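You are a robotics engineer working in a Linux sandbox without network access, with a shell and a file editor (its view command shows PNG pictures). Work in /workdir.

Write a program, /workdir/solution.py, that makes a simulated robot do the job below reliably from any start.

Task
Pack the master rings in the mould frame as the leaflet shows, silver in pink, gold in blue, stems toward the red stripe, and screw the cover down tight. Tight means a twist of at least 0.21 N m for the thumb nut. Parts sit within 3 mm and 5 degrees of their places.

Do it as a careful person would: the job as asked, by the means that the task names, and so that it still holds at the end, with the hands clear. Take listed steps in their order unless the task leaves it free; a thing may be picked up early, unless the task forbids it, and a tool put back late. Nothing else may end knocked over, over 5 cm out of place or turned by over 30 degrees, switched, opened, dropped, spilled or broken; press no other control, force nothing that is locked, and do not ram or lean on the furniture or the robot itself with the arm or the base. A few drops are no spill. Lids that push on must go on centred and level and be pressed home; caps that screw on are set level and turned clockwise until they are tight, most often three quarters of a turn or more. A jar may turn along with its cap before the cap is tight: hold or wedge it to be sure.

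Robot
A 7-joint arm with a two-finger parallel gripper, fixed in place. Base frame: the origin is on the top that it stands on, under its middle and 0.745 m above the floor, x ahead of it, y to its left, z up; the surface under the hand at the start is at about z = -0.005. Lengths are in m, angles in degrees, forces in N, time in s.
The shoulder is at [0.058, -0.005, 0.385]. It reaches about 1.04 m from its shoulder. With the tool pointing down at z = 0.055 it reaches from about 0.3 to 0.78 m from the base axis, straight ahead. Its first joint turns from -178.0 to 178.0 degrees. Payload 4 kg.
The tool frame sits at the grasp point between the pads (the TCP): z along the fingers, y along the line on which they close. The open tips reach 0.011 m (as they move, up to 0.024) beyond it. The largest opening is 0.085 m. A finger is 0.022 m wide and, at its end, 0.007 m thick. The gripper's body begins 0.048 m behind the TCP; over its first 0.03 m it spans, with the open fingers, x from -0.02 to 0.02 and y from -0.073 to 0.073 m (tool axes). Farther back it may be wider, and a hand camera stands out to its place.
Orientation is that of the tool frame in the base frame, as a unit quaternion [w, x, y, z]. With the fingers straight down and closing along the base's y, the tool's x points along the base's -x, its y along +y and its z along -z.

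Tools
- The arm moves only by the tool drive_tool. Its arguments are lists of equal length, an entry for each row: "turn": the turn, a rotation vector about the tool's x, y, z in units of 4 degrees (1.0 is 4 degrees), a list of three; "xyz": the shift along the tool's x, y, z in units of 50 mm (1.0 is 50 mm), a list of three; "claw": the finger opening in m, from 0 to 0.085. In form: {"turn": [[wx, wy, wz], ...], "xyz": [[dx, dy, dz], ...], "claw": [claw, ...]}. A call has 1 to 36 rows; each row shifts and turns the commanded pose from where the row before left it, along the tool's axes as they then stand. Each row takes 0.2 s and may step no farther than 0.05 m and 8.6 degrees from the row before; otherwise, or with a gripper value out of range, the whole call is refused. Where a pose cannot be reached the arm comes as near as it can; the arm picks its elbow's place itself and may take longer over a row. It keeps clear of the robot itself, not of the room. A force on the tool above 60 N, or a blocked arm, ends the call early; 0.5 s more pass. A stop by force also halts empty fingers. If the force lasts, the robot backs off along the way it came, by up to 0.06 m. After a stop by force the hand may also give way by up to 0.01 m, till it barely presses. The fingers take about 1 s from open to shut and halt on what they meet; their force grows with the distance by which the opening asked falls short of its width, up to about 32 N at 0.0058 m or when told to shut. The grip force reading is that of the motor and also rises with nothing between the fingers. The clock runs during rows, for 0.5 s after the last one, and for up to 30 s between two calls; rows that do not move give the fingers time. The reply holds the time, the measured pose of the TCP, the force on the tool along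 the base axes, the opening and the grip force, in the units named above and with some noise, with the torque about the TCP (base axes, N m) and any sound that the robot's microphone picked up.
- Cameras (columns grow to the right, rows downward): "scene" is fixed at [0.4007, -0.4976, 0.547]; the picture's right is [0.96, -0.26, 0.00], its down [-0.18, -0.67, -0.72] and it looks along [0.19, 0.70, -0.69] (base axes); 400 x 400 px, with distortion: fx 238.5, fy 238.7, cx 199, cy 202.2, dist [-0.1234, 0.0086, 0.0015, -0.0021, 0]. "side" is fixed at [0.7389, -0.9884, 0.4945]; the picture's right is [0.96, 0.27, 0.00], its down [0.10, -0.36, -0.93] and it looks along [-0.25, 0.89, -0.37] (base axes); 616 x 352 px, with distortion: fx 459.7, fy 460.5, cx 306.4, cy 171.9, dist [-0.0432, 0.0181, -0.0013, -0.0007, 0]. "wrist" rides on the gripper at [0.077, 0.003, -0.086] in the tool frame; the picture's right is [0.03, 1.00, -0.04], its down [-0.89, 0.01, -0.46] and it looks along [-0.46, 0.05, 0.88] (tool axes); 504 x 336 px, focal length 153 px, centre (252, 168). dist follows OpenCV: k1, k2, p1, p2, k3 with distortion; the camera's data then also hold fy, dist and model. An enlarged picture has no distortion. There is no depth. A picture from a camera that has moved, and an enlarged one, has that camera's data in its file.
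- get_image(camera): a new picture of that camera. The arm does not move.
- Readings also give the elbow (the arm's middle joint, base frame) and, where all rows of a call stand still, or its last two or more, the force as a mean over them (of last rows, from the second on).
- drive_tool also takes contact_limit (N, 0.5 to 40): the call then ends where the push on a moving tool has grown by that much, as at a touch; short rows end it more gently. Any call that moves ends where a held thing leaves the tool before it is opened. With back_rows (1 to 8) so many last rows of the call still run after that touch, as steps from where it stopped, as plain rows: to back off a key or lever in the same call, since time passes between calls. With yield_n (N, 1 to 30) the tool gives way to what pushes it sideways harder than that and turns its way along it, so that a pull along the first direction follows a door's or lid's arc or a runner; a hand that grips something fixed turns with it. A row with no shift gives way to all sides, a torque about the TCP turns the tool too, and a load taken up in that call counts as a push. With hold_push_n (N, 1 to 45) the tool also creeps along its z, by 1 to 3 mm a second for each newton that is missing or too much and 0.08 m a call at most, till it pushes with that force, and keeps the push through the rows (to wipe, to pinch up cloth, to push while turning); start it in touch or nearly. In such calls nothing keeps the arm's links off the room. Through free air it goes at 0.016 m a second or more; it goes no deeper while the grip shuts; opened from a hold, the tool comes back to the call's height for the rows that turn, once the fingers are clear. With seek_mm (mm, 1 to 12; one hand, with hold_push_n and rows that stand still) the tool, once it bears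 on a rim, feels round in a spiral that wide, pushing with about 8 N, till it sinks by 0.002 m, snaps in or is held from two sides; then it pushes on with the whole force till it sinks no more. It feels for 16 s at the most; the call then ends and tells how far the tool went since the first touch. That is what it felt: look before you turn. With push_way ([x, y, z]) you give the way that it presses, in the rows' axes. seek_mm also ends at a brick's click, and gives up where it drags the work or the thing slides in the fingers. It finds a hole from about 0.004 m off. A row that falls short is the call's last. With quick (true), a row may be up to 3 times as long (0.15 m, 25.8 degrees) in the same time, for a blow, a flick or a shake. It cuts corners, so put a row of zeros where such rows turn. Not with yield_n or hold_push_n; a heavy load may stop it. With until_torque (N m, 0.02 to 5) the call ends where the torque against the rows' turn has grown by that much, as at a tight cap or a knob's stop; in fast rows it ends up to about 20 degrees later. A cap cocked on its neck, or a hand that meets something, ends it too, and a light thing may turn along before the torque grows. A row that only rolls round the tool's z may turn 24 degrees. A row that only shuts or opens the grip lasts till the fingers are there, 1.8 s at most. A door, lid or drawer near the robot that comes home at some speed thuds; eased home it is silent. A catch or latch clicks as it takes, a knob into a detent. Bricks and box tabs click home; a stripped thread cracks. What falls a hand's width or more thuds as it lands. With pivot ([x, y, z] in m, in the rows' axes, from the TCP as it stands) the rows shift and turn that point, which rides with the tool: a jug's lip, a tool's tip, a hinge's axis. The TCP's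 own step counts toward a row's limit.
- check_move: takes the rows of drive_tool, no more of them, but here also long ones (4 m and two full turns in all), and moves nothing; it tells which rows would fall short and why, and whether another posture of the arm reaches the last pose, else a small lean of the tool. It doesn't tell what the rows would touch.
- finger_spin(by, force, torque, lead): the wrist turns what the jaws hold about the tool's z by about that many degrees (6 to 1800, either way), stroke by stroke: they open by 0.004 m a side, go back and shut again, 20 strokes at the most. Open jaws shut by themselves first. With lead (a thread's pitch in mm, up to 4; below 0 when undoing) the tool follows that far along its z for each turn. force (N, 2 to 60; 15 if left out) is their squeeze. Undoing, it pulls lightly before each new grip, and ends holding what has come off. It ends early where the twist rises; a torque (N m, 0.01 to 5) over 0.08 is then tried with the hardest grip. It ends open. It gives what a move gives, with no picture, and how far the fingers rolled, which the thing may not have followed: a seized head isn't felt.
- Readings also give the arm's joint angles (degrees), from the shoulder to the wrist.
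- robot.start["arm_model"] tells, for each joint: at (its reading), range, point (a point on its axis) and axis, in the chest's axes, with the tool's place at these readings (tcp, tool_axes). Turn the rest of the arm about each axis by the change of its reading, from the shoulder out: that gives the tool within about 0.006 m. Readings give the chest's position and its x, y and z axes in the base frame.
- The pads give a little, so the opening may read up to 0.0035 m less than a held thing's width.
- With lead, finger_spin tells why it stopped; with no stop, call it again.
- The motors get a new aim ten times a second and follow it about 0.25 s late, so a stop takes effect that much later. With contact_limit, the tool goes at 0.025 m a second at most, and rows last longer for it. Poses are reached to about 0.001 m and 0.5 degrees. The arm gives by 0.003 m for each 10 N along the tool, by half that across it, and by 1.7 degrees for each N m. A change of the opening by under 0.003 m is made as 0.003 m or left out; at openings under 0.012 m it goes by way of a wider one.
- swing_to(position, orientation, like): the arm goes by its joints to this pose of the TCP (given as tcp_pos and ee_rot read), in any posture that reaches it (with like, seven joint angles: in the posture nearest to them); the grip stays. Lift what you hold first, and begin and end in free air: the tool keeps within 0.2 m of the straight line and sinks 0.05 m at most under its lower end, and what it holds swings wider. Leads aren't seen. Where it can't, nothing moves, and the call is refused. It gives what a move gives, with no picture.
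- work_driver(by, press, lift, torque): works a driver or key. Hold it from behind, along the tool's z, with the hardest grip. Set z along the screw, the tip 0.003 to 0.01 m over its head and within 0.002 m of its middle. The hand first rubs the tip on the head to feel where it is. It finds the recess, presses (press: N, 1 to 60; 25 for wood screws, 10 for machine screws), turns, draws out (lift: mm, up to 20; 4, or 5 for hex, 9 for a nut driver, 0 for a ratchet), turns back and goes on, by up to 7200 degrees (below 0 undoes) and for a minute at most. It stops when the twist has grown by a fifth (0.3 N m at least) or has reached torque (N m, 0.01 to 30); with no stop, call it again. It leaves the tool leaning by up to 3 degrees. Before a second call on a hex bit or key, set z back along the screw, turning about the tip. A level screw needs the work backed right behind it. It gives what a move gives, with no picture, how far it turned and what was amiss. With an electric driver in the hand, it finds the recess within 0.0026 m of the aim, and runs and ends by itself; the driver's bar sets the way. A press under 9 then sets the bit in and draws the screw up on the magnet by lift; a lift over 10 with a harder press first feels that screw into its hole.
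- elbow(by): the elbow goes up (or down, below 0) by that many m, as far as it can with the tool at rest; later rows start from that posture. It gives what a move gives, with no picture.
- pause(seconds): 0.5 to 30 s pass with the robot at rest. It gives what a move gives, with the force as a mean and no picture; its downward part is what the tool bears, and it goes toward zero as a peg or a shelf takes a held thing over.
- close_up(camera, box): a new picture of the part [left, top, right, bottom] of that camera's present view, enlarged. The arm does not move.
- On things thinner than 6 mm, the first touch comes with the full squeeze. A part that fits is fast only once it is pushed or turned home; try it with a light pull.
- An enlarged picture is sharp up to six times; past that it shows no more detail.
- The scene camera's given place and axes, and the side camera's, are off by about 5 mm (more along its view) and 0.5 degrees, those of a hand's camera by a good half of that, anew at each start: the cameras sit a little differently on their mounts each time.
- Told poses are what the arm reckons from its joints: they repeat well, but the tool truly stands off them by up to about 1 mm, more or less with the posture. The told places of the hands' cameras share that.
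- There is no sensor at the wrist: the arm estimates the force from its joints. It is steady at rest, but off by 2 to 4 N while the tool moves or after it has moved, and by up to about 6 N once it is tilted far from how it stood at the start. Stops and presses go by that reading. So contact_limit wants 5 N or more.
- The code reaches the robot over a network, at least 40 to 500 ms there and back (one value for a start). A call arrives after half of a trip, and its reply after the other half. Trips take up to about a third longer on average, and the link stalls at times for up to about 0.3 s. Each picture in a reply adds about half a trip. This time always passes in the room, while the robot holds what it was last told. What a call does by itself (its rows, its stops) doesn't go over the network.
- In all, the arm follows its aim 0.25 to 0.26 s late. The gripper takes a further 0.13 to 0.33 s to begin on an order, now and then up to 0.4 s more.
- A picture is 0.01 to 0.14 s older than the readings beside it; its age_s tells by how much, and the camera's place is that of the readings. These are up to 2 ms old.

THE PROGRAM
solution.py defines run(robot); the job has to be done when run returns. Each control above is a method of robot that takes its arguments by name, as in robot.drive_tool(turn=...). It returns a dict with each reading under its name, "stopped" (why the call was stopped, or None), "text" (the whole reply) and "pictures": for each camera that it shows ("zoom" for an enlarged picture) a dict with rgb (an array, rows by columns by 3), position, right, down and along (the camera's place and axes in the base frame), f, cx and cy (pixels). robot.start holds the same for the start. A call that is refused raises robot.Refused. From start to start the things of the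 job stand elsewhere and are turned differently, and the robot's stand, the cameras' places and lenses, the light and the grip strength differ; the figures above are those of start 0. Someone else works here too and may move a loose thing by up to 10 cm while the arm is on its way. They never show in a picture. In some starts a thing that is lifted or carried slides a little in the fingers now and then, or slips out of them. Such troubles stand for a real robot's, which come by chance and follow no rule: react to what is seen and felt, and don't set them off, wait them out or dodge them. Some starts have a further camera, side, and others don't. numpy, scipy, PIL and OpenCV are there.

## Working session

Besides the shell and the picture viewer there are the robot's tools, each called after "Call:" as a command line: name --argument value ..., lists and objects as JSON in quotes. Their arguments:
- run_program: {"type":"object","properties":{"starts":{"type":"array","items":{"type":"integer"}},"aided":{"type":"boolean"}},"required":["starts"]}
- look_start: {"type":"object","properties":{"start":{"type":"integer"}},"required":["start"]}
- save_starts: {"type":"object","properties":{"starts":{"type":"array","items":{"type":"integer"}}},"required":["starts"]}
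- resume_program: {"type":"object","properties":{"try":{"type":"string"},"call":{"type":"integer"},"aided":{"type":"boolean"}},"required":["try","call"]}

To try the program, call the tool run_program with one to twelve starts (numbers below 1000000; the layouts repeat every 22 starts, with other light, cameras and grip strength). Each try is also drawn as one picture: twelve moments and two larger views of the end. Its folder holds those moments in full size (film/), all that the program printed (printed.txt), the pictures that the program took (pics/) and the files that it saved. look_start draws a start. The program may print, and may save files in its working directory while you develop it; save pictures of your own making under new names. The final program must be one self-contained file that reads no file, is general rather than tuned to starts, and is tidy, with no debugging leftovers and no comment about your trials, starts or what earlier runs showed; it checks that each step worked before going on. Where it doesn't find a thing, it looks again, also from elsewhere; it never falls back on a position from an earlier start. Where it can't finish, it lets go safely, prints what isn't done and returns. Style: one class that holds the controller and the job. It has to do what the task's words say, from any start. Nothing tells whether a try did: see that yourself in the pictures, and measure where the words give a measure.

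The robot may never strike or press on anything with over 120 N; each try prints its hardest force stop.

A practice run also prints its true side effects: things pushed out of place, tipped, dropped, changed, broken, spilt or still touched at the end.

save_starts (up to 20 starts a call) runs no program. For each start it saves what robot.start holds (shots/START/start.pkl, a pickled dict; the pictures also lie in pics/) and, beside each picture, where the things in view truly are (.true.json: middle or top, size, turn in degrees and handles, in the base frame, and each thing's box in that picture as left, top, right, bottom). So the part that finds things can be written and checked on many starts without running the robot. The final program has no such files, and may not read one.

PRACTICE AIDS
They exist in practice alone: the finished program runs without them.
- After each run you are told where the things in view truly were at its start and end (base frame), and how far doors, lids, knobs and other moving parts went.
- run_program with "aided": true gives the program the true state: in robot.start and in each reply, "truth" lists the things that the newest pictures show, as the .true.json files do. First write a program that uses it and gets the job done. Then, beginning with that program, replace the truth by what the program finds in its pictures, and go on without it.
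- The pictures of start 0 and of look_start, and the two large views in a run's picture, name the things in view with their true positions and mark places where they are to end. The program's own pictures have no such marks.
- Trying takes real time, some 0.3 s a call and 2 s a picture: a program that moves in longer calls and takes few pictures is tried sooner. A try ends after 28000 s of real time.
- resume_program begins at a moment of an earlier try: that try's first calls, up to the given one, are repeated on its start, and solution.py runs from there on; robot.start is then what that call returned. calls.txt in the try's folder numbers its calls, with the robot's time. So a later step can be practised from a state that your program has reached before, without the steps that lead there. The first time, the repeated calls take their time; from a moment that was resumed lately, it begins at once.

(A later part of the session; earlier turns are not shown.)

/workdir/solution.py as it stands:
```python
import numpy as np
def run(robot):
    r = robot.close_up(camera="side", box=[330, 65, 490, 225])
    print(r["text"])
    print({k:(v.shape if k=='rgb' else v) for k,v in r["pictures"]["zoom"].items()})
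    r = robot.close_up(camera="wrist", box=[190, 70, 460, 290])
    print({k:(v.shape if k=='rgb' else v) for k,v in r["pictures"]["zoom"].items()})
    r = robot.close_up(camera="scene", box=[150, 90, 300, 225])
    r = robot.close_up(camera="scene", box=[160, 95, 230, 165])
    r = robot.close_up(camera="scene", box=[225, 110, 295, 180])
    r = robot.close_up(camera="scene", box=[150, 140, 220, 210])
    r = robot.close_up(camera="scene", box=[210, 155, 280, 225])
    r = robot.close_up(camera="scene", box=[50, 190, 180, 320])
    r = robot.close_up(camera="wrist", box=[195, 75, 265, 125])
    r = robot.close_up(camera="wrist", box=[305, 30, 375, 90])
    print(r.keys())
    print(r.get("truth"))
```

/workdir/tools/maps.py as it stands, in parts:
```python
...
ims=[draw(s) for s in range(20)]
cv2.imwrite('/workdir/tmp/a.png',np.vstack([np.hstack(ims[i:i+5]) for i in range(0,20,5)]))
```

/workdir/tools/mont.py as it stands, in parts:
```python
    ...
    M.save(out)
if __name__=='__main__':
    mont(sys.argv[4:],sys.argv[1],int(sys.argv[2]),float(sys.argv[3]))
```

```bash
cd /workdir; mkdir -p dev; cat > dev/base.py <<'EOF'
import pickle, time
import numpy as np, cv2
from scipy.spatial.transform import Rotation as Rot
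from scipy.optimize import least_squares

def rot(axis, deg): return Rot.from_rotvec(np.radians(deg)*np.asarray(axis,float)).as_matrix()
def pose(R,p):
    T=np.eye(4); T[:3,:3]=R; T[:3,3]=p; return T
X,Y,Z=np.eye(3)
def down(cam_az):
    "tool down, tool x (camera side) toward azimuth"
    return rot(Z,cam_az)@np.diag([1.,-1,-1])
class Base:
    def __init__(s, robot):
        s.r=robot; st=robot.start; m=st['arm_model']
        C=np.array(st['chest axes']).T; c=np.array(st['chest position'])
        s.q0=np.array(m['at']); s.lim=np.array(m['range'])
        s.pts=np.array(m['point'])@C.T+c; s.ax=np.array(m['axis'])@C.T; s.ax/=np.linalg.norm(s.ax,axis=1)[:,None]
        s.T0=pose(Rot.from_matrix(C@np.array(m['tool_axes']).T).as_matrix(), C@np.array(m['tcp'])+c)
        s.log=[]; s.shots=[]
        s.take(st)
        w=st['pictures']['wrist']; s.f=w['f']
        s.cam=np.linalg.inv(s.T)@pose(np.array([w['right'],w['down'],w['along']]).T,w['position'])
    def take(s,r):
        s.last=r
        if 'tcp_pos' in r:
            w,x,y,z=r['ee_rot']; s.T=pose(Rot.from_quat([x,y,z,w]).as_matrix(),r['tcp_pos']); s.q=np.array(r['joint angles']); s.gap=r['finger_gap']
        return r
    def fk(s,q):
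        T=np.eye(4); P=[];A=[]
        for i in range(7):
            P.append(T[:3,:3]@s.pts[i]+T[:3,3]); A.append(T[:3,:3]@s.ax[i])
            R=rot(s.ax[i],q[i]-s.q0[i]); T=T@pose(R,s.pts[i]-R@s.pts[i])
        return T@s.T0,np.array(P),np.array(A)
    def ik(s,G,seed=None,mar=2):
        p=G[:3,3]-0.31*G[:3,2]
        best=None
        seeds=[seed] if seed is not None else [[np.degrees(np.arctan2(p[1],p[0]-.06)),40,0,80,0,60,a] for a in (0,-120,120)]
        for q in seeds:
            q=np.array(q,float)
            for it in range(60):
                T,P,A=s.fk(q)
                e=np.r_[G[:3,3]-T[:3,3],0.3*Rot.from_matrix(G[:3,:3]@T[:3,:3].T).as_rotvec()]
                if np.linalg.norm(e)<2e-4: return q
                J=np.vstack([np.cross(A,T[:3,3]-P).T,0.3*A.T])*np.array([1,1,.2,1,1,1,1])
                d=np.degrees(J.T@np.linalg.solve(J@J.T+1e-5*np.eye(6),e))*np.array([1,1,.2,1,1,1,1])
                q=np.clip(q+d*min(1,25/np.abs(d).max()),s.lim[:,0]+mar,s.lim[:,1]-mar)
        return None
    def swing(s,G,q=None):
        if q is None: q=s.ik(G)
        if q is None: print('no ik',G[:3,3]); return False
        x,y,z,w=Rot.from_matrix(G[:3,:3]).as_quat()
        try: r=s.take(s.r.swing_to(position=G[:3,3].tolist(),orientation=[w,x,y,z],like=q.tolist()))
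        except s.r.Refused as e: print('refused',e); return False
        print('swing t',r['time'],'err',np.round((s.T[:3,3]-G[:3,3])*1e3,1),np.round(np.degrees(Rot.from_matrix(s.T[:3,:3]@G[:3,:3].T).as_rotvec()),2),'q',s.q,'like',q.round(0),'fk err',np.round((s.fk(s.q)[0][:3,3]-s.T[:3,3])*1e3,1),r['stopped'],r['ft_force'])
        s.cmd=G.copy()
        return True
    def rows(s,G,claw,step=0.04,ang=8):
        D=np.linalg.inv(s.cmd)@G; rv=Rot.from_matrix(D[:3,:3]).as_rotvec()
        n=int(max(1,np.ceil(np.linalg.norm(D[:3,3])/step),np.ceil(np.degrees(np.linalg.norm(rv))/ang)))
        return dict(turn=[(np.degrees(rv)/n/4).tolist()]*n,xyz=[(Rot.from_rotvec(-rv*i/n).apply(D[:3,3])/n/0.05).tolist() for i in range(n)],claw=[claw]*n)
    def line(s,G,claw,step=0.04,**kw):
        r=s.take(s.r.drive_tool(**s.rows(G,claw,step),**kw)); s.cmd=G.copy()
        print('line t',r['time'],'err',np.round((s.T[:3,3]-G[:3,3])*1e3,1),np.round(np.degrees(Rot.from_matrix(s.T[:3,:3]@G[:3,:3].T).as_rotvec()),2),'q',s.q,r['stopped'],r['ft_force'],r['finger_gap'],r['finger_force'],list(r['pictures']))
        return r
    def shot(s,tag,p=None,size=None,box=None):
        if p is not None:
            C=np.linalg.inv(s.T@s.cam); v=C[:3,:3]@np.array(p)+C[:3,3]; u=s.f*v[:2]/v[2]+[252,168]
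            h=float(np.clip(s.f*size/v[2]/2,28,168)); w=1.5*h
            u=np.clip(u,[w,h],[504-w,336-h]); box=[u[0]-w,u[1]-h,u[0]+w,u[1]+h]
        if box is None: r=s.r.get_image(camera='wrist'); pic=r['pictures']['wrist']
        else: r=s.r.close_up(camera='wrist',box=[int(round(b)) for b in box]); pic=r['pictures']['zoom']
        s.shots.append(dict(tag=tag,T=s.T.copy(),q=s.q,gap=s.gap,pic=pic,box=box,truth=r.get('truth')))
        return r
    def view(s,p,dist,az,pitch=0):
        "camera dist above p, tool x toward az; pitch leans tool z toward +x"
        R=down(az)@rot(Y,pitch)
        return pose(R,np.array(p)+[0,0,dist]-R@s.cam[:3,3])
    def dump(s): pickle.dump(s.shots,open('shots.pkl','wb'))
EOF
cat > dev/e1.py <<'EOF'
def run(robot):
    s=Base(robot); t0=time.time()
    print(s.cam.round(4))
    tr=robot.start['truth']
    get=lambda n,i=0:[t for t in tr if t['name']==n][i]
    s.cmd=s.T.copy()
    G=s.T.copy(); G[2,3]+=0.05; r=s.line(G,0.085); print(r['text']); print(time.time()-t0)
    b=np.array(get('mould clamp base')['centre']); b[2]=0.01
    for az in (150,60,-30,-120):
        if s.swing(s.view(b,0.25,az)):
            r=s.shot('base',b,0.22)
    print(r['text']); r=s.shot('full'); print(r['text'], r.keys())
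    print(time.time()-t0)
    for az in (-120,-30,60,150):
        R=down(az); G=pose(R,b+[0,0,0.09]+0.03*R[:,0])
        if s.swing(G): s.shot('base',b,0.19)
    for c in ('scene','side'):
        p=robot.start['pictures'][c]; v=np.array([p['right'],p['down'],p['along']])@(s.T[:3,3]+[0,0,.08]-p['position']); u=p['f']*v[:2]/v[2]+[p['cx'],p['cy']]; h=p['f']*0.15/v[2]
        r=robot.close_up(camera=c,box=[int(u[0]-h),int(u[1]-h),int(u[0]+h),int(u[1]+h)]); s.shots.append(dict(tag='hand',T=s.T.copy(),pic=r['pictures']['zoom']))
    for n,i,size,azs in (('cover plate',0,0.2,(150,60,-30,-120)),('guide pin',0,0.12,(-120,150)),('thumb nut',0,0.06,(150,-120)),('master ring',0,0.1,(-120,170)),('rubber pad',0,0.1,(-120,-30,150)),('rubber bed',1,0.1,(150,30,-90))):
        p=np.array(get(n,i)['centre'])
        for az in azs:
            R=down(az); G=pose(R,p+[0,0,0.09]+0.0*R[:,0])
            if s.swing(G): s.shot(n,p,size)
    p=np.array(get('double mould frame')['centre'])
    for az,pit in ((10,-10),(10,-25),(-40,-25),(60,-25)):
        R=down(az)@rot(Y,pit); G=pose(R,p-0.16*R[:,2]+0.03*R[:,0])
        if s.swing(G): s.shot('frame',p,0.2)
    s.shot('full')
    s.swing(pose(down(180),[0.4,-0.05,0.3]))
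    for c in (0.06,0.04,0.02,0.007,0.0):
        s.line(s.cmd,c); s.shot('fingers')
    s.line(s.cmd,0.085)
    s.dump(); print(time.time()-t0)
EOF
cat dev/base.py dev/e1.py > solution.py
```

```text
(no output)
```

Call:
run_program --starts '[0]' --aided true

```text
start 0: the program ran to its end; ended at 194 s after 69 calls; force stops 0; side effects: none; picture: runs/004_start0/film.png
truly, at the start (base frame, m): mould clamp base middle [0.333, -0.129, 0.021], turned 57.0 degrees; double mould frame middle [0.199, 0.033, 0.004], turned -42.0 degrees; cover plate middle [0.525, -0.29, 0.007], turned 144.0 degrees; guide pin middle [0.578, -0.128, 0.017], turned 161.0 degrees; rubber bed middle [0.401, 0.32, 0.0], turned 49.0 degrees; master ring middle [0.486, 0.031, 0.019], turned -97.0 degrees; rubber pad middle [0.367, 0.132, 0.01], turned -42.0 degrees; guide pin middle [0.591, -0.163, 0.017], turned 65.0 degrees; rubber bed middle [0.262, 0.193, 0.0], turned -40.0 degrees; master ring middle [0.486, 0.091, 0.019], turned -91.0 degrees; rubber pad middle [0.862, -0.219, 0.01], turned -15.0 degrees; thumb nut middle [0.531, -0.06, 0.002], turned 24.0 degrees; thumb nut middle [0.715, -0.237, 0.002], turned 33.0 degrees; leaflet middle [0.648, 0.156, 0.13], turned -44.0 degrees; ring rest middle [0.5, 0.06, 0.008], turned -91.0 degrees; wooden block middle [0.367, 0.132, 0.001], turned -42.0 degrees
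truly, at the end (base frame, m): mould clamp base middle [0.333, -0.129, 0.021], turned 57.0 degrees; double mould frame middle [0.199, 0.033, 0.004], turned -42.0 degrees; cover plate middle [0.525, -0.29, 0.007], turned 144.0 degrees; guide pin middle [0.578, -0.128, 0.017], turned 161.0 degrees; rubber bed middle [0.401, 0.32, 0.0], turned 49.0 degrees; master ring middle [0.486, 0.031, 0.019], turned -97.0 degrees; rubber pad middle [0.367, 0.132, 0.01], turned -42.0 degrees; guide pin middle [0.591, -0.163, 0.017], turned 65.0 degrees; rubber bed middle [0.262, 0.193, 0.0], turned -40.0 degrees; master ring middle [0.486, 0.091, 0.019], turned -91.0 degrees; rubber pad middle [0.862, -0.219, 0.01], turned -15.0 degrees; thumb nut middle [0.531, -0.06, 0.002], turned 24.0 degrees; thumb nut middle [0.715, -0.237, 0.002], turned 33.0 degrees; ring rest middle [0.5, 0.06, 0.008], turned -91.0 degrees; wooden block middle [0.367, 0.132, 0.001], turned -42.0 degrees; pin block middle [0.6, -0.185, 0.002], turned -69.0 degrees
3 -0.3 -0. ] None [-2.3, 0.8, -1.9]
swing t 141.6 err [0.2 0.5 0.4] [ 0.05 -0.25 -0.13] q [ 43.   38.6  -0.7 138.4  11.4   2.8  94.9] like [ 43.  39.  -1. 138.  11.   3.  96.] fk err [ 0.6 -0.2  0.1] None [-1.2, -0.1, -2.4]
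swing t 148.3 err [-0.3  0.6 -0.3] [-0.06  0.22  0.27] q [ 43.8  38.7   0.6 138.1  -8.5   3.3  -4.6] like [ 44.  39.   0. 138.  -1.   3. -12.] fk err [1.1 0.1 0.2] None [-1.0, -0.2, -2.4]
swing t 155.3 err [-0.2  0.3 -0.1] [ 0.08 -0.24 -0.  ] q [  45.2   38.6    2.2  138.6  -25.5    2.9 -108. ] like [  44.   39.    1.  138.  -14.    3. -119.] fk err [ 0.4 -0.5  0.2] None [1.0, 0.6, -1.2]
swing t 162.0 err [0.2 0.2 0.2] [ 0.17 -0.09 -0.23] q [ 11.4  24.9   0.  141.1  -1.1  23.8  -0.6] like [ 12.  25.  -0. 141.  -1.  24.  -1.] fk err [ 0.3 -0.2 -0. ] None [0.2, -1.4, -2.5]
swing t 164.5 err [ 0.   0.1 -0.1] [ 0.15 -0.07  0.19] q [ 1.130e+01  3.870e+01  3.000e-01  1.218e+02 -1.000e+00  4.440e+01
  1.000e-01] like [ 11.  39.  -0. 122.  -1.  45.  -1.] fk err [ 0.2 -0.1  0. ] None [-0.9, -0.4, 0.2]
swing t 167.2 err [-0.3 -0.4  0.2] [-0.19 -0.11 -0.08] q [-19.6  36.8   0.4 128.8 -13.5  38.7  -7.7] like [-20.  37.  -0. 129. -13.  39.  -8.] fk err [-0.1 -0.3 -0.1] None [0.2, -0.6, -0.4]
swing t 171.4 err [ 0.2  0.4 -0.1] [ 0.21 -0.05  0.1 ] q [ 41.2  37.2  -1.  127.1  12.6  40.    6.5] like [ 42.  37.   0. 127.  12.  40.   8.] fk err [ 0.8 -0.1  0.2] None [-0.8, -0.8, -2.8]
swing t 182.1 err [-0.4 -0.1 -0.1] [-0.11 -0.11  0.  ] q [  -2.7   12.2    6.9  114.3   -1.7   53.5 -169.6] like [  -6.   12.    3.  114.   -1.   54. -170.] fk err [-0.1  0.1 -0. ] None [-1.4, -1.3, -1.2]
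line t 183.7 err [-0.4 -0.1 -0.1] [-0.23 -0.11  0.  ] q [  -2.7   12.2    6.9  114.3   -1.6   53.5 -169.5] None [-1.3, -1.4, -1.5] 0.0604 0.1 []
line t 185.5 err [-0.4 -0.1 -0.1] [-0.23 -0.11  0.  ] q [  -2.7   12.2    6.9  114.3   -1.6   53.5 -169.5] None [-1.2, -1.2, -1.2] 0.0404 0.0 []
line t 187.5 err [-0.4 -0.1 -0.2] [-0.11 -0.11  0.  ] q [  -2.7   12.2    6.9  114.3   -1.7   53.5 -169.5] None [-1.3, -1.3, -1.2] 0.0204 0.0 []
line t 189.5 err [-0.4 -0.1 -0.2] [-0.11 -0.11  0.  ] q [  -2.7   12.2    6.9  114.3   -1.7   53.5 -169.5] None [-1.4, -1.4, -1.0] 0.0068 0.0 []
line t 191.4 err [-0.4 -0.1 -0.2] [-0.11 -0.11  0.  ] q [  -2.7   12.2    6.9  114.3   -1.7   53.5 -169.5] None [-1.4, -1.3, -1.4] 0.0 25.9 []
line t 194.0 err [-0.4 -0.1 -0.4] [-0.11 -0.11  0.  ] q [  -2.7   12.2    6.9  114.3   -1.7   53.5 -169.5] None [-1.3, -1.5, -1.1] 0.0852 0.0 []
80.19267320632935
```

```bash
cd /workdir; ls runs; cat runs/003_start0/printed.txt | cut -c1-260
```

```text
002_start0
004_start0cat: runs/003_start0/printed.txt: No such file or directory
```

```bash
cd /workdir; ls runs/004_start0; head -70 runs/004_start0/printed.txt | cut -c1-230; cat > tools/sh.py <<'EOF'
import pickle,sys,numpy as np,cv2
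def grid(ims,cols,out,scale=1,labels=None):
    ims=[cv2.resize(np.ascontiguousarray(i),None,fx=scale,fy=scale,interpolation=cv2.INTER_AREA if scale<1 else cv2.INTER_CUBIC) for i in ims]
    h=max(i.shape[0] for i in ims); w=max(i.shape[1] for i in ims); rows=-(-len(ims)//cols)
    M=np.zeros((rows*h,cols*w,3),np.uint8)
    for k,i in enumerate(ims):
        y,x=k//cols*h,k%cols*w; M[y:y+i.shape[0],x:x+i.shape[1]]=i if i.ndim==3 else i[...,None]
        cv2.putText(M,str(labels[k] if labels else k),(x+3,y+14),0,0.45,(0,255,255),1,cv2.LINE_AA)
    cv2.imwrite(out,M[...,::-1])
if __name__=='__main__':
    S=pickle.load(open(sys.argv[1],'rb')); idx=[int(a) for a in sys.argv[4:]]
    if not idx: print([(i,s['tag']) for i,s in enumerate(S)])
    else: grid([S[i]['pic']['rgb'] for i in idx],int(sys.argv[2]),'/workdir/tmp/a.png',float(sys.argv[3]),[f"{i} {S[i]['tag']}" for i in idx])
EOF
python3 tools/sh.py runs/004_start0/shots.pkl 1 1; python3 tools/sh.py runs/004_start0/shots.pkl 3 1 0 5 6 8 9 10 14 16 18 20 23 27
```

```text
calls.txt
film
film.png
pics
printed.txt
shots.pkl
solution.py
[[ 0.0271 -0.8863 -0.4624  0.0777]
 [ 0.9988  0.0044  0.0501  0.0032]
 [-0.0424 -0.4631  0.8852 -0.086 ]
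 [ 0.      0.      0.      1.    ]]
line t 1.1 err [-0.7 -0.2  0.7] [0. 0. 0.] q [-20.9  36.  -58.2  77.   30.2  83.  144.4] None [-0.7, 0.3, -2.1] 0.0852 0.0 []
time: 1.1
tcp_pos: [0.5351, 0.0926, 0.3851]
ee_rot: [0.001, 0.0, 1.0, 0.001]
ft_force: [-0.7, 0.3, -2.1]
moment: [0.05, -0.21, -0.08]
finger_gap: 0.0852
finger_force: 0.0
joint angles: [-20.9, 36.0, -58.2, 77.0, 30.2, 83.0, 144.4]
elbow: [0.2839, -0.095, 0.7289]
joints allow a turn about the tool's z of: [360.0, -60.0]
chest position: [-0.0001, -0.0001, 0.3849]
chest axes: [[1.0, 0.0, 0.0], [0.0, 1.0, 0.0], [0.0, 0.0, 1.0]]
0.45331454277038574
swing t 4.7 err [-0.8 -0.6  0.1] [-0.06 -0.22  0.2 ] q [-36.2  30.8 -12.4 117.4  11.5  32.7 166. ] like [-30.  30.  -5. 117.   4.  32. 173.] fk err [ 0.4 -0.1  0.4] None [0.2, 0.2, -1.5]
swing t 9.5 err [-0.1  0.1  0. ] [ 0.27 -0.24  0.26] q [-43.   24.1  -3.  131.3   2.3  24.6  98.3] like [-42.  24.  -3. 131.   3.  25.  98.] fk err [-0.2 -0.6  0.1] None [-0.8, -0.2, -1.0]
no ik [ 0.26727151 -0.08738899  0.17395054]
swing t 21.1 err [-0.1 -0.2 -0.6] [-0.21  0.14  0.16] q [  -8.7   25.4    3.5  128.2   -2.9   26.5 -105.3] like [  -9.   25.    3.  128.   -3.   26. -106.] fk err [-0.2 -0.   0.4] None [-1.7, 1.1, -0.1]
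2.21 times; it has an f, cx and cy of its own
taken dict_keys(['stopped', 'text', 'taken', 'truth', 'pictures'])
8.978590726852417
swing t 24.0 err [ 0.1  0.1 -0.1] [ 0.    0.   -0.16] q [-30.2  37.1   1.4 134.3  -5.6   8.7 -83.3] like [-30.  37.   2. 134.  -7.   9. -81.] fk err [-0.4 -0.4  0.2] None [-0.6, -0.7, 0.0]
swing t 29.4 err [ 0.2 -0.3 -0.2] [ 0.17  0.19 -0.27] q [-26.5  38.3  -0.6 128.3   1.3  13.6  -5.4] like [-26.  38.   0. 129.  -0.  13.  -4.] fk err [ 0.1 -0.7  0.2] None [-0.9, 0.4, -0.3]
swing t 34.5 err [ 0.2  0.1 -0.3] [-0.02  0.26  0.1 ] q [-21.6  37.5  -2.4 133.    9.7   9.9  70.2] like [-21.  37.  -2. 133.   6.   9.  74.] fk err [ 0.1 -1.  -0. ] None [-0.3, -0.9, -1.1]
swing t 39.9 err [ 0.6 -0.3  0.2] [-0.11  0.03 -0.16] q [-27.9  36.6  -4.  139.3  31.1   4.8 143.5] like [-27.  37.  -3. 139.  22.   4. 153.] fk err [ 0.1 -0.1  0.3] None [1.1, 0.0, -2.0]
no ik [ 0.525 -0.29   0.097]
swing t 45.2 err [ 0.1 -0.1 -0.1] [0.1  0.06 0.1 ] q [-33.9  53.1  -3.3  84.4   3.9  42.7  89.2] like [-33.  53.  -2.  85.   3.  42.  90.] fk err [0.1 0.3 0.5] None [-1.5, 0.2, -1.5]
swing t 51.0 err [ 0.1  0.2 -0.2] [-0.11  0.03 -0.02] q [-31.1  52.9   1.5  84.6  -1.6  42.5   3.2] like [-32.  53.  -0.  85.   0.  42.   2.] fk err [ 0.3 -0.3  0.5] None [-0.9, 1.0, -1.7]
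swing t 56.8 err [ 0.3  0.2 -0.2] [ 0.02 -0.26 -0.25] q [-29.6  52.8   4.4  84.9  -5.3  42.3 -84. ] like [-31.  53.   2.  85.  -3.  42. -86.] fk err [-0.2 -0.8  0.5] None [2.0, -0.3, -0.8]
swing t 59.1 err [-0.2 -0.1  0.1] [-0.2  -0.11 -0.16] q [ -10.8   50.5    5.3   88.3   -6.1   41.4 -101.4] like [ -12.   51.    3.   88.   -3.   42. -104.] fk err [-0.5  0.4 -0.4] None [-1.2, -1.5, -1.8]
swing t 73.6 err [ 0.1  0.  -0.1] [ 0.08 -0.14 -0.27] q [-17.1  50.8  -5.1  87.9   5.7  41.4 159.3] like [-16.  51.  -4.  88.   5.  42. 160.] fk err [-0.1 -0.1  0.2] None [0.2, 1.1, -0.2]
swing t 75.6 err [ 0.   0.  -0.1] [-0.06 -0.22  0.2 ] q [-10.5  47.6  -4.7 101.1   6.5  31.4 152. ] like [-10.  48.  -4. 101.   6.  32. 152.] fk err [-0.6  0.   0.2] None [-1.1, 0.0, -1.5]
swing t 90.0 err [ 0.   0.1 -0.2] [0.26 0.02 0.  ] q [  -5.8   47.4    2.6  101.    -4.1   31.7 -108.9] like [  -5.   47.    3.  101.   -4.   32. -109.] fk err [-0.   0.2  0.5] None [-1.6, 0.2, -1.4]
swing t 92.2 err [ 0.   0.5 -0.1] [0.26 0.02 0.  ] q [   7.    42.     4.5  110.6   -6.9   27.6 -117.5] like [   6.   42.    3.  111.   -5.   28. -120.] fk err [ 0.  -0.5  0.1] None [-0.4, 0.2, -1.1]
swing t 107.5 err [-0.1  0.   0. ] [-0.12 -0.1  -0.21] q [ 1.000e-01  4.230e+01 -5.700e+00  1.104e+02  8.500e+00  2.760e+01
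  1.578e+02] like [  1.  42.  -5. 110.   7.  28. 160.] fk err [-0.1 -0.5  0.2] None [-2.4, -0.3, -2.3]
swing t 123.5 err [ 0.   0.1 -0.3] [-0.14 -0.21  0.16] q [  27.3   38.3    5.6  128.4  -14.1   13.8 -129. ] like [  26.   38.    4.  128.  -10.   14. -133.] fk err [ 0.1 -0.4 -0. ] None [0.5, 0.8, -1.5]
swing t 129.1 err [-0.1  0.  -0.6] [-0.11  0.03  0.09] q [ 23.9  38.3   1.1 128.2  -2.8  13.6 -50.2] like [ 24.  38.   1. 128.  -3.  14. -50.] fk err [-0.1 -0.3  0.5] None [-0.4, 1.1, -3.3]
swing t 138.9 err [-0.7 -0.2 -0.1] [ 0.08 -0.14 -0.13] q [ 20.6  38.4  -3.3 128.4   8.8  13.3 118.2] like [ 21.  38.  -3. 128.   9.  14. 118.] fk err [-0.3 -0.3 -0. ] None [-2.3, 0.8, -1.9]
swing t 141.6 err [0.2 0.5 0.4] [ 0.05 -0.25 -0.13] q [ 43.   38.6  -0.7 138.4  11.4   2.8  94.9] like [ 43.  39.  -1. 138.  11.   3.  96.] fk err [ 0.6 -0.2  0.1] None [-1.2, -0.1, -2.4]
swing t 148.3 err [-0.3  0.6 -0.3] [-0.06  0.22  0.27] q [ 43.8  38.7   0.6 138.1  -8.5   3.3  -4.6] like [ 44.  39.   0. 138.  -1.   3. -12.] fk err [1.1 0.1 0.2] None [-1.0, -0.2, -2.4]
swing t 155.3 err [-0.2  0.3 -0.1] [ 0.08 -0.24 -0.  ] q [  45.2   38.6    2.2  138.6  -25.5    2.9 -108. ] like [  44.   39.    1.  138.  -14.    3. -119.] fk err [ 0.4 -0.5  0.2] None [1.0, 0.6, -1.2]
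swing t 162.0 err [0.2 0.2 0.2] [ 0.17 -0.09 -0.23] q [ 11.4  24.9   0.  141.1  -1.1  23.8  -0.6] like [ 12.  25.  -0. 141.  -1.  24.  -1.] fk err [ 0.3 -0.2 -0. ] None [0.2, -1.4, -2.5]
swing t 164.5 err [ 0.   0.1 -0.1] [ 0.15 -0.07  0.19] q [ 1.130e+01  3.870e+01  3.000e-01  1.218e+02 -1.000e+00  4.440e+01
  1.000e-01] like [ 11.  39.  -0. 122.  -1.  45.  -1.] fk err [ 0.2 -0.1  0. ] None [-0.9, -0.4, 0.2]
swing t 167.2 err [-0.3 -0.4  0.2] [-0.19 -0.11 -0.08] q [-19.6  36.8   0.4 128.8 -13.5  38.7  -7.7] like [-20.  37.  -0. 129. -13.  39.  -8.] fk err [-0.1 -0.3 -0.1] None [0.2, -0.6, -0.4]
swing t 171.4 err [ 0.2  0.4 -0.1] [ 0.21 -0.05  0.1 ] q [ 41.2  37.2  -1.  127.1  12.6  40.    6.5] like [ 42.  37.   0. 127.  12.  40.   8.] fk err [ 0.8 -0.1  0.2] None [-0.8, -0.8, -2.8]
swing t 182.1 err [-0.4 -0.1 -0.1] [-0.11 -0.11  0.  ] q [  -2.7   12.2    6.9  114.3   -1.7   53.5 -169.6] like [  -6.   12.    3.  114.   -1.   54. -170.] fk err [-0.1  0.1 -0. ] None [-1.4, -1.3, -1.2]
line t 183.7 err [-0.4 -0.1 -0.1] [-0.23 -0.11  0.  ] q [  -2.7   12.2    6.9  114.3   -1.6   53.5 -169.5] None [-1.3, -1.4, -1.5] 0.0604 0.1 []
line t 185.5 err [-0.4 -0.1 -0.1] [-0.23 -0.11  0.  ] q [  -2.7   12.2    6.9  114.3   -1.6   53.5 -169.5] None [-1.2, -1.2, -1.2] 0.0404 0.0 []
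line t 187.5 err [-0.4 -0.1 -0.2] [-0.11 -0.11  0.  ] q [  -2.7   12.2    6.9  114.3   -1.7   53.5 -169.5] None [-1.3, -1.3, -1.2] 0.0204 0.0 []
line t 189.5 err [-0.4 -0.1 -0.2] [-0.11 -0.11  0.  ] q [  -2.7   12.2    6.9  114.3   -1.7   53.5 -169.5] None [-1.4, -1.4, -1.0] 0.0068 0.0 []
line t 191.4 err [-0.4 -0.1 -0.2] [-0.11 -0.11  0.  ] q [  -2.7   12.2    6.9  114.3   -1.7   53.5 -169.5] None [-1.4, -1.3, -1.4] 0.0 25.9 []
line t 194.0 err [-0.4 -0.1 -0.4] [-0.11 -0.11  0.  ] q [  -2.7   12.2    6.9  114.3   -1.7   53.5 -169.5] None [-1.3, -1.5, -1.1] 0.0852 0.0 []
80.19267320632935
[(0, 'base'), (1, 'base'), (2, 'base'), (3, 'full'), (4, 'base'), (5, 'base'), (6, 'base'), (7, 'base'), (8, 'hand'), (9, 'hand'), (10, 'cover plate'), (11, 'cover plate'), (12, 'cover plate'), (13, 'guide pin'), (14, 'guide pin'), (15, 'thumb nut'), (16, 'thumb nut'), (17, 'master ring'), (18, 'master ring'), (19, 'rubber pad'), (20, 'rubber pad'), (21, 'rubber pad'), (22, 'rubber bed'), (23, 'rubber bed'), (24, 'rubber bed'), (25, 'frame'), (26, 'frame'), (27, 'frame'), (28, 'frame'), (29, 'full'), (30, 'fingers'), (31, 'fingers'), (32, 'fingers'), (33, 'fingers'), (34, 'fingers')]
```

View /workdir/tmp/a.png

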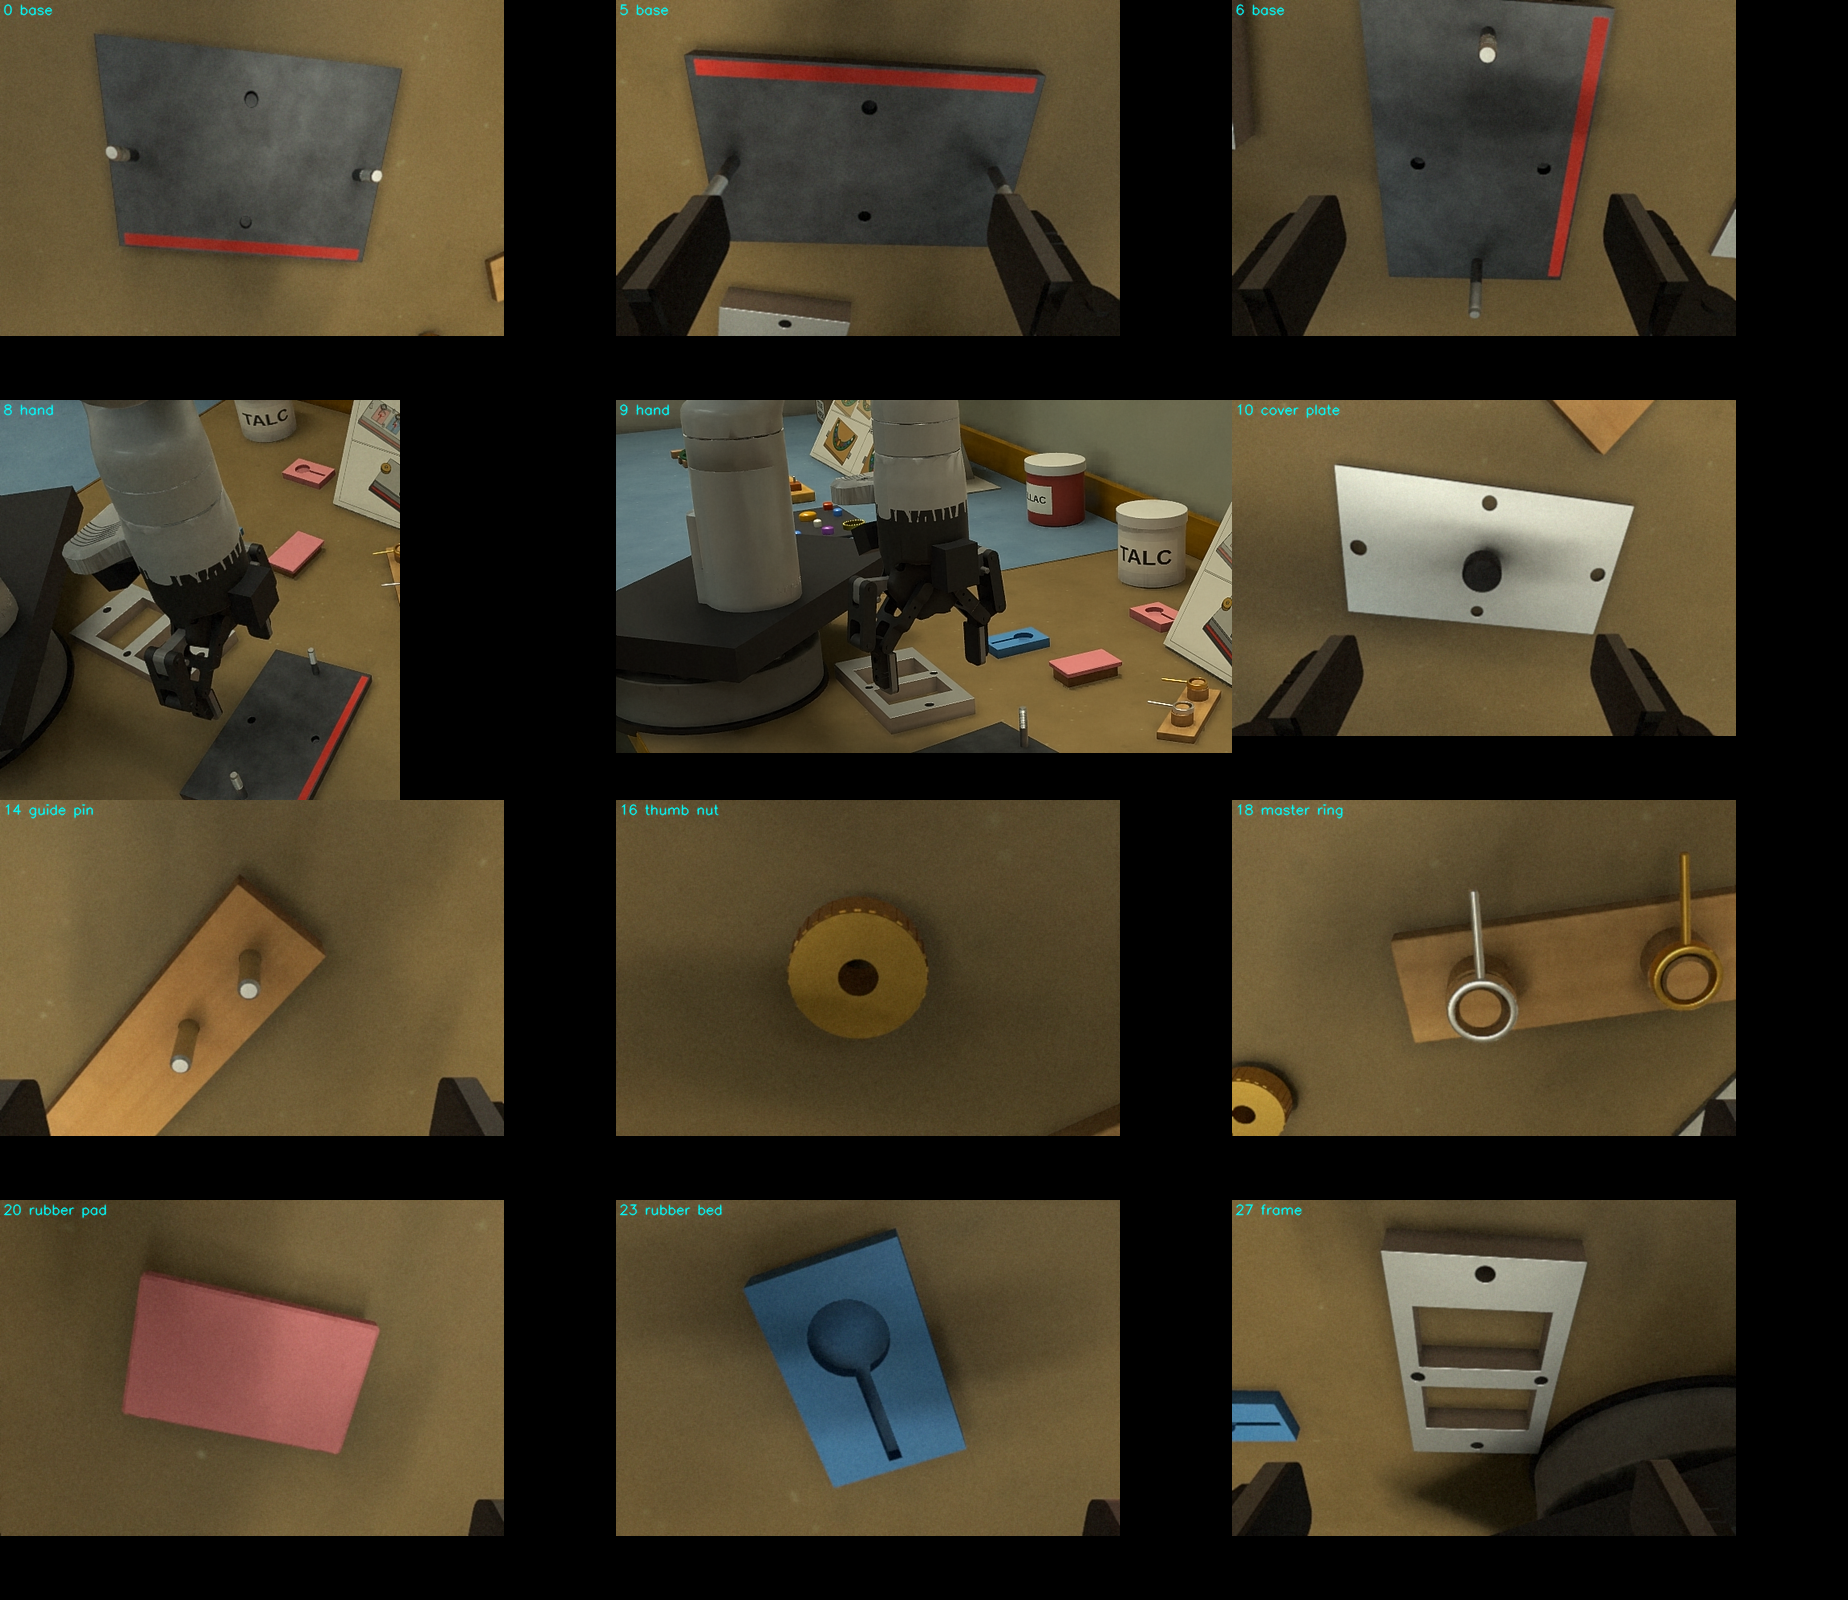

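```bash
cd /workdir; cat > tools/geo.py <<'EOF'
import pickle,sys,numpy as np,cv2
sys.path.insert(0,'/workdir/tools'); sys.path.insert(0,'/workdir/dev')
from base import *
from sh import grid
np.set_printoptions(suppress=True,precision=4,linewidth=180)
def camT(p): return pose(Rot.from_matrix(np.array([p['right'],p['down'],p['along']]).T).as_matrix(),p['position'])
def proj(p,P,D=np.eye(4)):
    C=np.linalg.inv(camT(p)@D); v=np.asarray(P)@C[:3,:3].T+C[:3,3]
    return v[...,:2]/v[...,2:]*p['f']+[p['cx'],p['cy']]
def ortho(p,T,w,h,res,D=np.eye(4)):
    xs=np.arange(-w/2,w/2,res); ys=np.arange(h/2,-h/2,-res); G=np.stack(list(np.meshgrid(xs,ys))+[np.zeros((len(ys),len(xs)))],-1)
    u=proj(p,G@T[:3,:3].T+T[:3,3],D).astype(np.float32)
    return cv2.remap(p['rgb'],u[...,0],u[...,1],cv2.INTER_CUBIC)
def seg(a,b,n):
    t=(np.arange(n)+.5)/n; a=np.array(a,float);b=np.array(b,float); return np.c_[a+t[:,None]*(b-a),np.tile((b-a)/np.linalg.norm(b-a),(n,1))]
def rect(cx,cy,z,w,h,n=(20,20)):
    c=[(cx+w/2,cy-h/2,z),(cx+w/2,cy+h/2,z),(cx-w/2,cy+h/2,z),(cx-w/2,cy-h/2,z)]
    return np.vstack([seg(c[i],c[(i+1)%4],n[1-i%2]) for i in range(4)])
def circ(cx,cy,z,d,n=16):
    a=np.arange(n)*2*np.pi/n; return np.c_[cx+d/2*np.cos(a),cy+d/2*np.sin(a),np.full(n,z),-np.sin(a),np.cos(a),0*a]
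def X6(v): return pose(Rot.from_rotvec(np.radians(v[3:6])).as_matrix(),np.array(v[:3])*1e-3)
def find(p,M,D,w):
    u=proj(p,M[:,:3],D); t=proj(p,M[:,:3]+1e-4*M[:,3:],D)-u; t/=np.linalg.norm(t,axis=1)[:,None]; n=np.c_[-t[:,1],t[:,0]]
    k=np.arange(-w-1,w+1.01,.5); im=np.sqrt(cv2.GaussianBlur(p['rgb'].astype(np.float32),(0,0),0.8))
    pr=0
    for o in (-1,0,1):
        g=(u[:,None]+k[None,:,None]*n[:,None]+o*t[:,None]).astype(np.float32); pr=pr+cv2.remap(im,g[...,0],g[...,1],cv2.INTER_LINEAR,borderMode=cv2.BORDER_REPLICATE)/3
    g=np.linalg.norm(pr[:,2:]-pr[:,:-2],axis=2); kk=k[1:-1]
    pk=(g[:,1:-1]>=g[:,2:])&(g[:,1:-1]>g[:,:-2]); sc=g[:,1:-1]*pk*np.exp(-.5*(kk[1:-1]/w)**2); i=sc.argmax(1)+1; r=np.arange(len(g))
    a,b,c=g[r,i-1],g[r,i],g[r,i+1]; off=kk[i]+.5*.5*(a-c)/np.minimum(a-2*b+c,-1e-6)
    ok=(sc.max(1)>0.3)&(u[:,0]>3)&(u[:,0]<500)&(u[:,1]>3)&(u[:,1]<332)
    return u+off[:,None]*n,n,ok
def fit(pics,model,x0,ws=(12,8,5,3,2,2),prior=None):
    x=np.array(x0,float)
    for w in ws:
        M,D=model(x); obs=[find(p,M,D,w) for p in pics]
        def res(x):
            M,D=model(x); r=[((proj(p,M[:,:3],D)-u)*n).sum(1)[ok] for p,(u,n,ok) in zip(pics,obs)]
            return np.concatenate(r+[(x-np.array(x0))/(np.array(prior) if prior is not None else 10)])
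        s=least_squares(res,x,loss='cauchy',f_scale=max(.5,w/4)); x=s.x
    print('median res',np.median(np.abs(s.fun)))
    return x
def draw(p,M,D,sc=1):
    im=cv2.resize(p['rgb'],None,fx=sc,fy=sc,interpolation=cv2.INTER_CUBIC)
    for u in proj(p,M[:,:3],D): cv2.circle(im,tuple((((u+.5)*sc-.5)*16).astype(int)),10,(0,255,0),-1,cv2.LINE_AA,4)
    return im
def place(M,x):
    R=rot(Z,x[3]); return np.c_[(M[:,:3]@R.T+x[:3])*1e-3,M[:,3:]@R.T]
EOF
cat > tmp/m1.py <<'EOF'
import sys; sys.path.insert(0,'/workdir/tools')
from geo import *
S=pickle.load(open('/workdir/runs/004_start0/shots.pkl','rb'))
P=lambda *i:[S[k]['pic'] for k in i]
def base(x):
    L,W,sl,sw,sy,hy,hd,sx,sz,sd,hy2=x[10:]
    M=np.vstack([rect(0,0,0,L,W),rect(0,-sy,0,sl,sw,(20,3)),circ(0,hy,0,hd),circ(0,-hy2,0,hd),circ(sx,0,sz,sd),circ(-sx,0,sz,sd)])
    return place(M,x[6:10]),X6(x[:6])
x0=[0]*6+[333,-129,5,57,177,116,169,7.7,52,36.5,8,69,42,6,36.5]
x=fit(P(0,1,2,4,5,6,7),base,x0,prior=[3,3,3,.3,.3,.3]+[10]*15,ws=(8,6,5,4,3,2,2)); print(x)
pickle.dump(x[:6],open('/workdir/tmp/D0.pkl','wb'))
M,D=base(x)
ims=[draw(p,M,D) for p in P(0,6)]
for i,T,w,h in ((11,pose(rot(Z,144),[.525,-.29,-.001]),.2,.133),(27,pose(rot(Z,-42),[.199,.033,.0125]),.2,.133),(23,pose(rot(Z,-40),[.262,.193,.006]),.12,.08),(18,pose(rot(Z,-97),[.486,.031,.021]),.12,.08)):
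    im=ortho(S[i]['pic'],T,w,h,w/500,D)
    for k in np.arange(-10,11)*.01:
        cv2.line(im,(int(250+k/w*500),0),(int(250+k/w*500),6),(0,255,0)); cv2.line(im,(0,int(im.shape[0]/2+k/w*500)),(6,int(im.shape[0]/2+k/w*500)),(0,255,0))
    ims.append(im)
grid(ims,3,'/workdir/tmp/a.png')
EOF
python3 tmp/m1.py
```

```text
median res 0.28822569373782025
[   1.3156    0.3633    3.9361    0.1865   -0.0195    0.1844  331.7883 -128.8383    7.1163   57.154   177.0443  113.9125  168.8692    7.8666   53.0216   34.6661    7.8054
   66.4304   39.6055    7.4288   36.2749]
```

View /workdir/tmp/a.png

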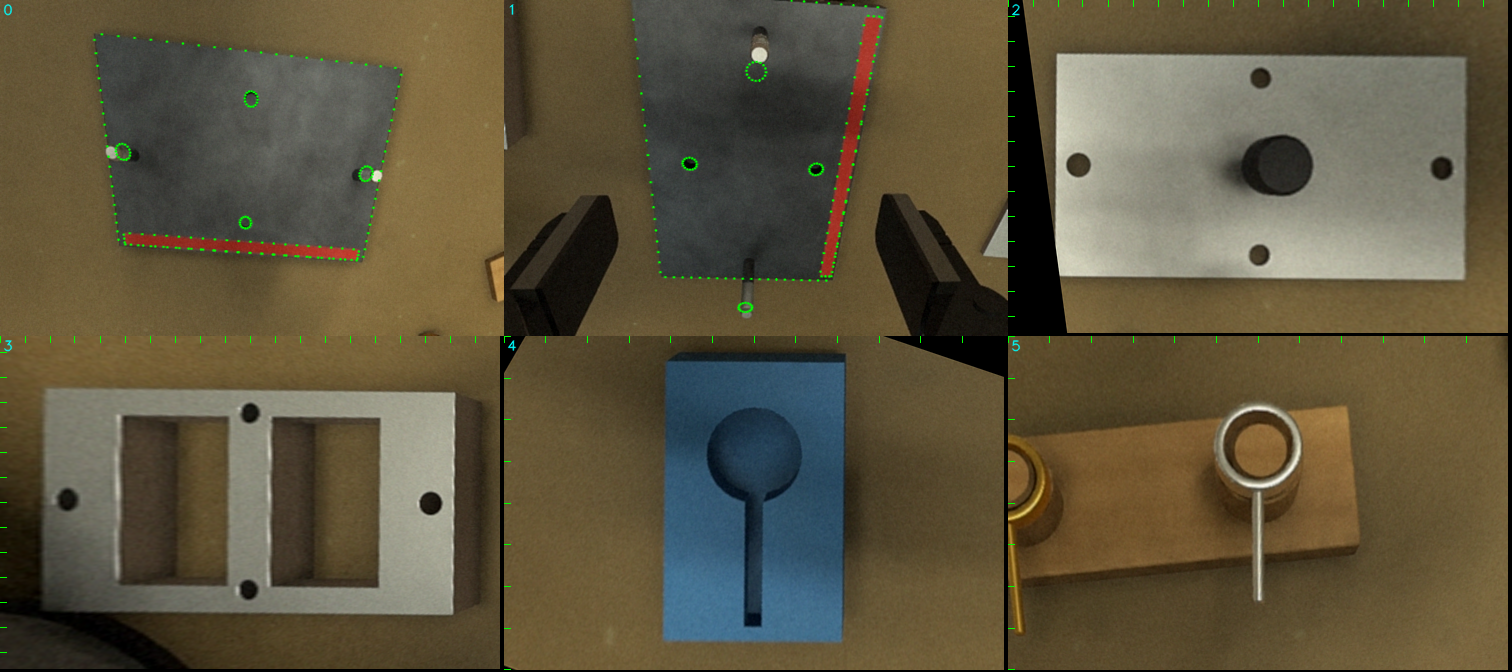

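```bash
cd /workdir; cat > tmp/m2.py <<'EOF'
import sys; sys.path.insert(0,'/workdir/tools')
from geo import *
S=pickle.load(open('/workdir/runs/004_start0/shots.pkl','rb'))
P=lambda *i:[S[k]['pic'] for k in i]
def base(x):
    L,W,sl,sw,sy,hy,hd,sx,sz,sd,hy2=x[10:]
    M=np.vstack([rect(0,0,0,L,W)[:60],rect(0,-sy,0,sl,sw,(20,3)),circ(0,hy,0,hd),circ(0,-hy,0,hd),circ(sx,0,sz,sd),circ(-sx,0,sz,sd)])
    return place(M,x[6:10]),X6(x[:6])
x0=[1.3,.3,2,.18,0,.18]+[332.6,-129.3,5,57.1,177,115.5,169,7.8,52,35.5,7.8,73,42,6,35.5]
x=fit(P(0,1,2,4,5,6,7),base,x0,prior=[3,3,.1,.3,.3,.3]+[10]*15,ws=(5,4,3,3,2,2)); k=x[10]/184; print(x[:10],k,'\nbase',x[10:]/k)
pickle.dump(x[:6],open('/workdir/tmp/D0.pkl','wb'))
M,D=base(x); ims=[draw(p,M,D) for p in P(6)]
def cover(x):
    L,W,sx,sd,hy,hd,kz,kd=x[4:]*k
    return place(np.vstack([rect(0,0,0,L,W),circ(0,hy,0,hd),circ(0,-hy,0,hd),circ(sx,0,0,sd),circ(-sx,0,0,sd),circ(0,0,kz,kd,32)]),x[:4]),D
x=fit(P(10,11,12),cover,[525,-290,-1,144,170,92,75.5,9.5,37,8.5,22,24]); print('cover',x); ims+=[draw(S[10]['pic'],cover(x)[0],D)]
def frame(x):
    L,W,sx,sd,hy,hd,wx,ww,wh=x[4:]*k
    return place(np.vstack([rect(0,0,0,L,W),circ(0,hy,0,hd),circ(0,-hy,0,hd),circ(sx,0,0,sd),circ(-sx,0,0,sd),rect(wx,0,0,ww,wh),rect(-wx,0,0,ww,wh)]),x[:4]),D
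x=fit(P(25,26,27,28),frame,[199,33,12.5,-42,170,92,75.5,9.5,37,8.5,31.5,45,70],ws=(5,4,3,2,2)); print('frame',x); ims+=[draw(S[25]['pic'],frame(x)[0],D)]
def bed(x):
    L,W,cy,cd,gw,ge=x[4:]*k
    return place(np.vstack([rect(0,0,0,L,W),circ(0,cy,0,cd,32),seg((gw/2,-ge,0),(gw/2,-3,0),10),seg((-gw/2,-ge,0),(-gw/2,-3,0),10),seg((-gw/3,-ge,0),(gw/3,-ge,0),3)]),x[:4]),D
x=fit(P(22,23,24),bed,[262,193,6,-40,44.5,69.5,11,23.5,4.3,31],ws=(8,5,4,3,2,2)); print('bed',x); ims+=[draw(S[22]['pic'],bed(x)[0],D)]
def pad(x): return place(rect(0,0,0,*(x[4:]*k)),x[:4]),D
x=fit(P(19,20,21),pad,[367,132,13.5,-42,44.5,69.5],ws=(8,5,4,3,2,2)); print('pad',x); ims+=[draw(S[20]['pic'],pad(x)[0],D)]
def nut(x): return place(np.vstack([circ(0,0,0,x[4]*k,48),circ(0,0,0,x[5]*k,24)]),x[:4]),D
x=fit(P(15,16),nut,[531,-60,9,0,28,8],ws=(8,5,4,3,2,2)); print('nut',x); ims+=[draw(S[15]['pic'],nut(x)[0],D)]
def ring(x):
    od,id_,sw,se,sz=x[4:]*k
    return place(np.vstack([circ(0,0,0,od,32),circ(0,0,0,id_,32),seg((sw/2,-se,sz),(sw/2,-13,sz),10),seg((-sw/2,-se,sz),(-sw/2,-13,sz),10),seg((-sw/5,-se,sz),(sw/5,-se,sz),3)]),x[:4]),D
x=fit(P(17,18),ring,[499.5,29.3,21,-97,22,18,2.8,38.5,-2],ws=(4,3,2,2)); print('ring',x); ims+=[draw(S[17]['pic'],ring(x)[0],D)]
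def pin(x): return place(circ(0,0,0,x[4]*k,24),x[:4]),D
x=fit(P(13,14),pin,[578,-128,35.5,0,5],ws=(5,4,3,2,2)); print('pin',x); ims+=[draw(S[13]['pic'],pin(x)[0],D)]
s=S[9]; im=cv2.resize(s['pic']['rgb'],None,fx=1,fy=1)
for xx in (-.08,-.04,0,.04,.08):
  for zz in (0,-.05,-.1,-.15):
    u=proj(s['pic'],s['T'][:3,:3]@[xx,0,zz]+s['T'][:3,3]); cv2.circle(im,tuple(u.astype(int)),2,(0,255,0) if xx>0 else (255,0,0),-1)
ims.append(im[:336,60:564])
grid(ims,3,'/workdir/tmp/a.png')
EOF
python3 tmp/m2.py
```

```text
median res 0.25030168460537294
[   1.22      1.2708    2.0009    0.1679    0.0254    0.1733  332.4753 -129.2765    9.1761   57.1899] 0.9626644032399602 
base [184.     120.0974 175.482    8.1703  54.2629  36.8675   8.0841  75.5793  41.047    6.0656  36.8768]
median res 0.15940650695656755
cover [ 524.4507 -289.6206    0.6984  143.5618  170.2755   92.8803   75.4929    9.3481   36.819     8.2466   15.4813   25.8625]
median res 0.2606478865848022
frame [198.7008  33.7913  13.2086 -42.4957 171.2762  93.569   75.8436   8.7017  36.975    7.2837  31.5752  45.454   70.6734]
median res 0.1994595943338732
bed [262.0171 193.5542   7.5958 -40.4871  44.8602  70.0868  11.5428  23.6766   4.2874  31.2373]
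median res 0.20155984309032599
pad [366.8679 131.8248  14.3575 -42.3476  44.6245  69.8379]
median res 0.35769035122241344
nut [530.661  -60.2133  11.1993  -0.0052  28.4071   8.0232]
median res 0.27498835029165664
ring [499.8026  29.2509  20.9549 -97.3704  19.6348  19.6332   2.2378  38.7526  -1.433 ]
median res 0.05405306441627111
pin [ 579.322  -128.3154   35.2951   -0.0006    5.6706]
```

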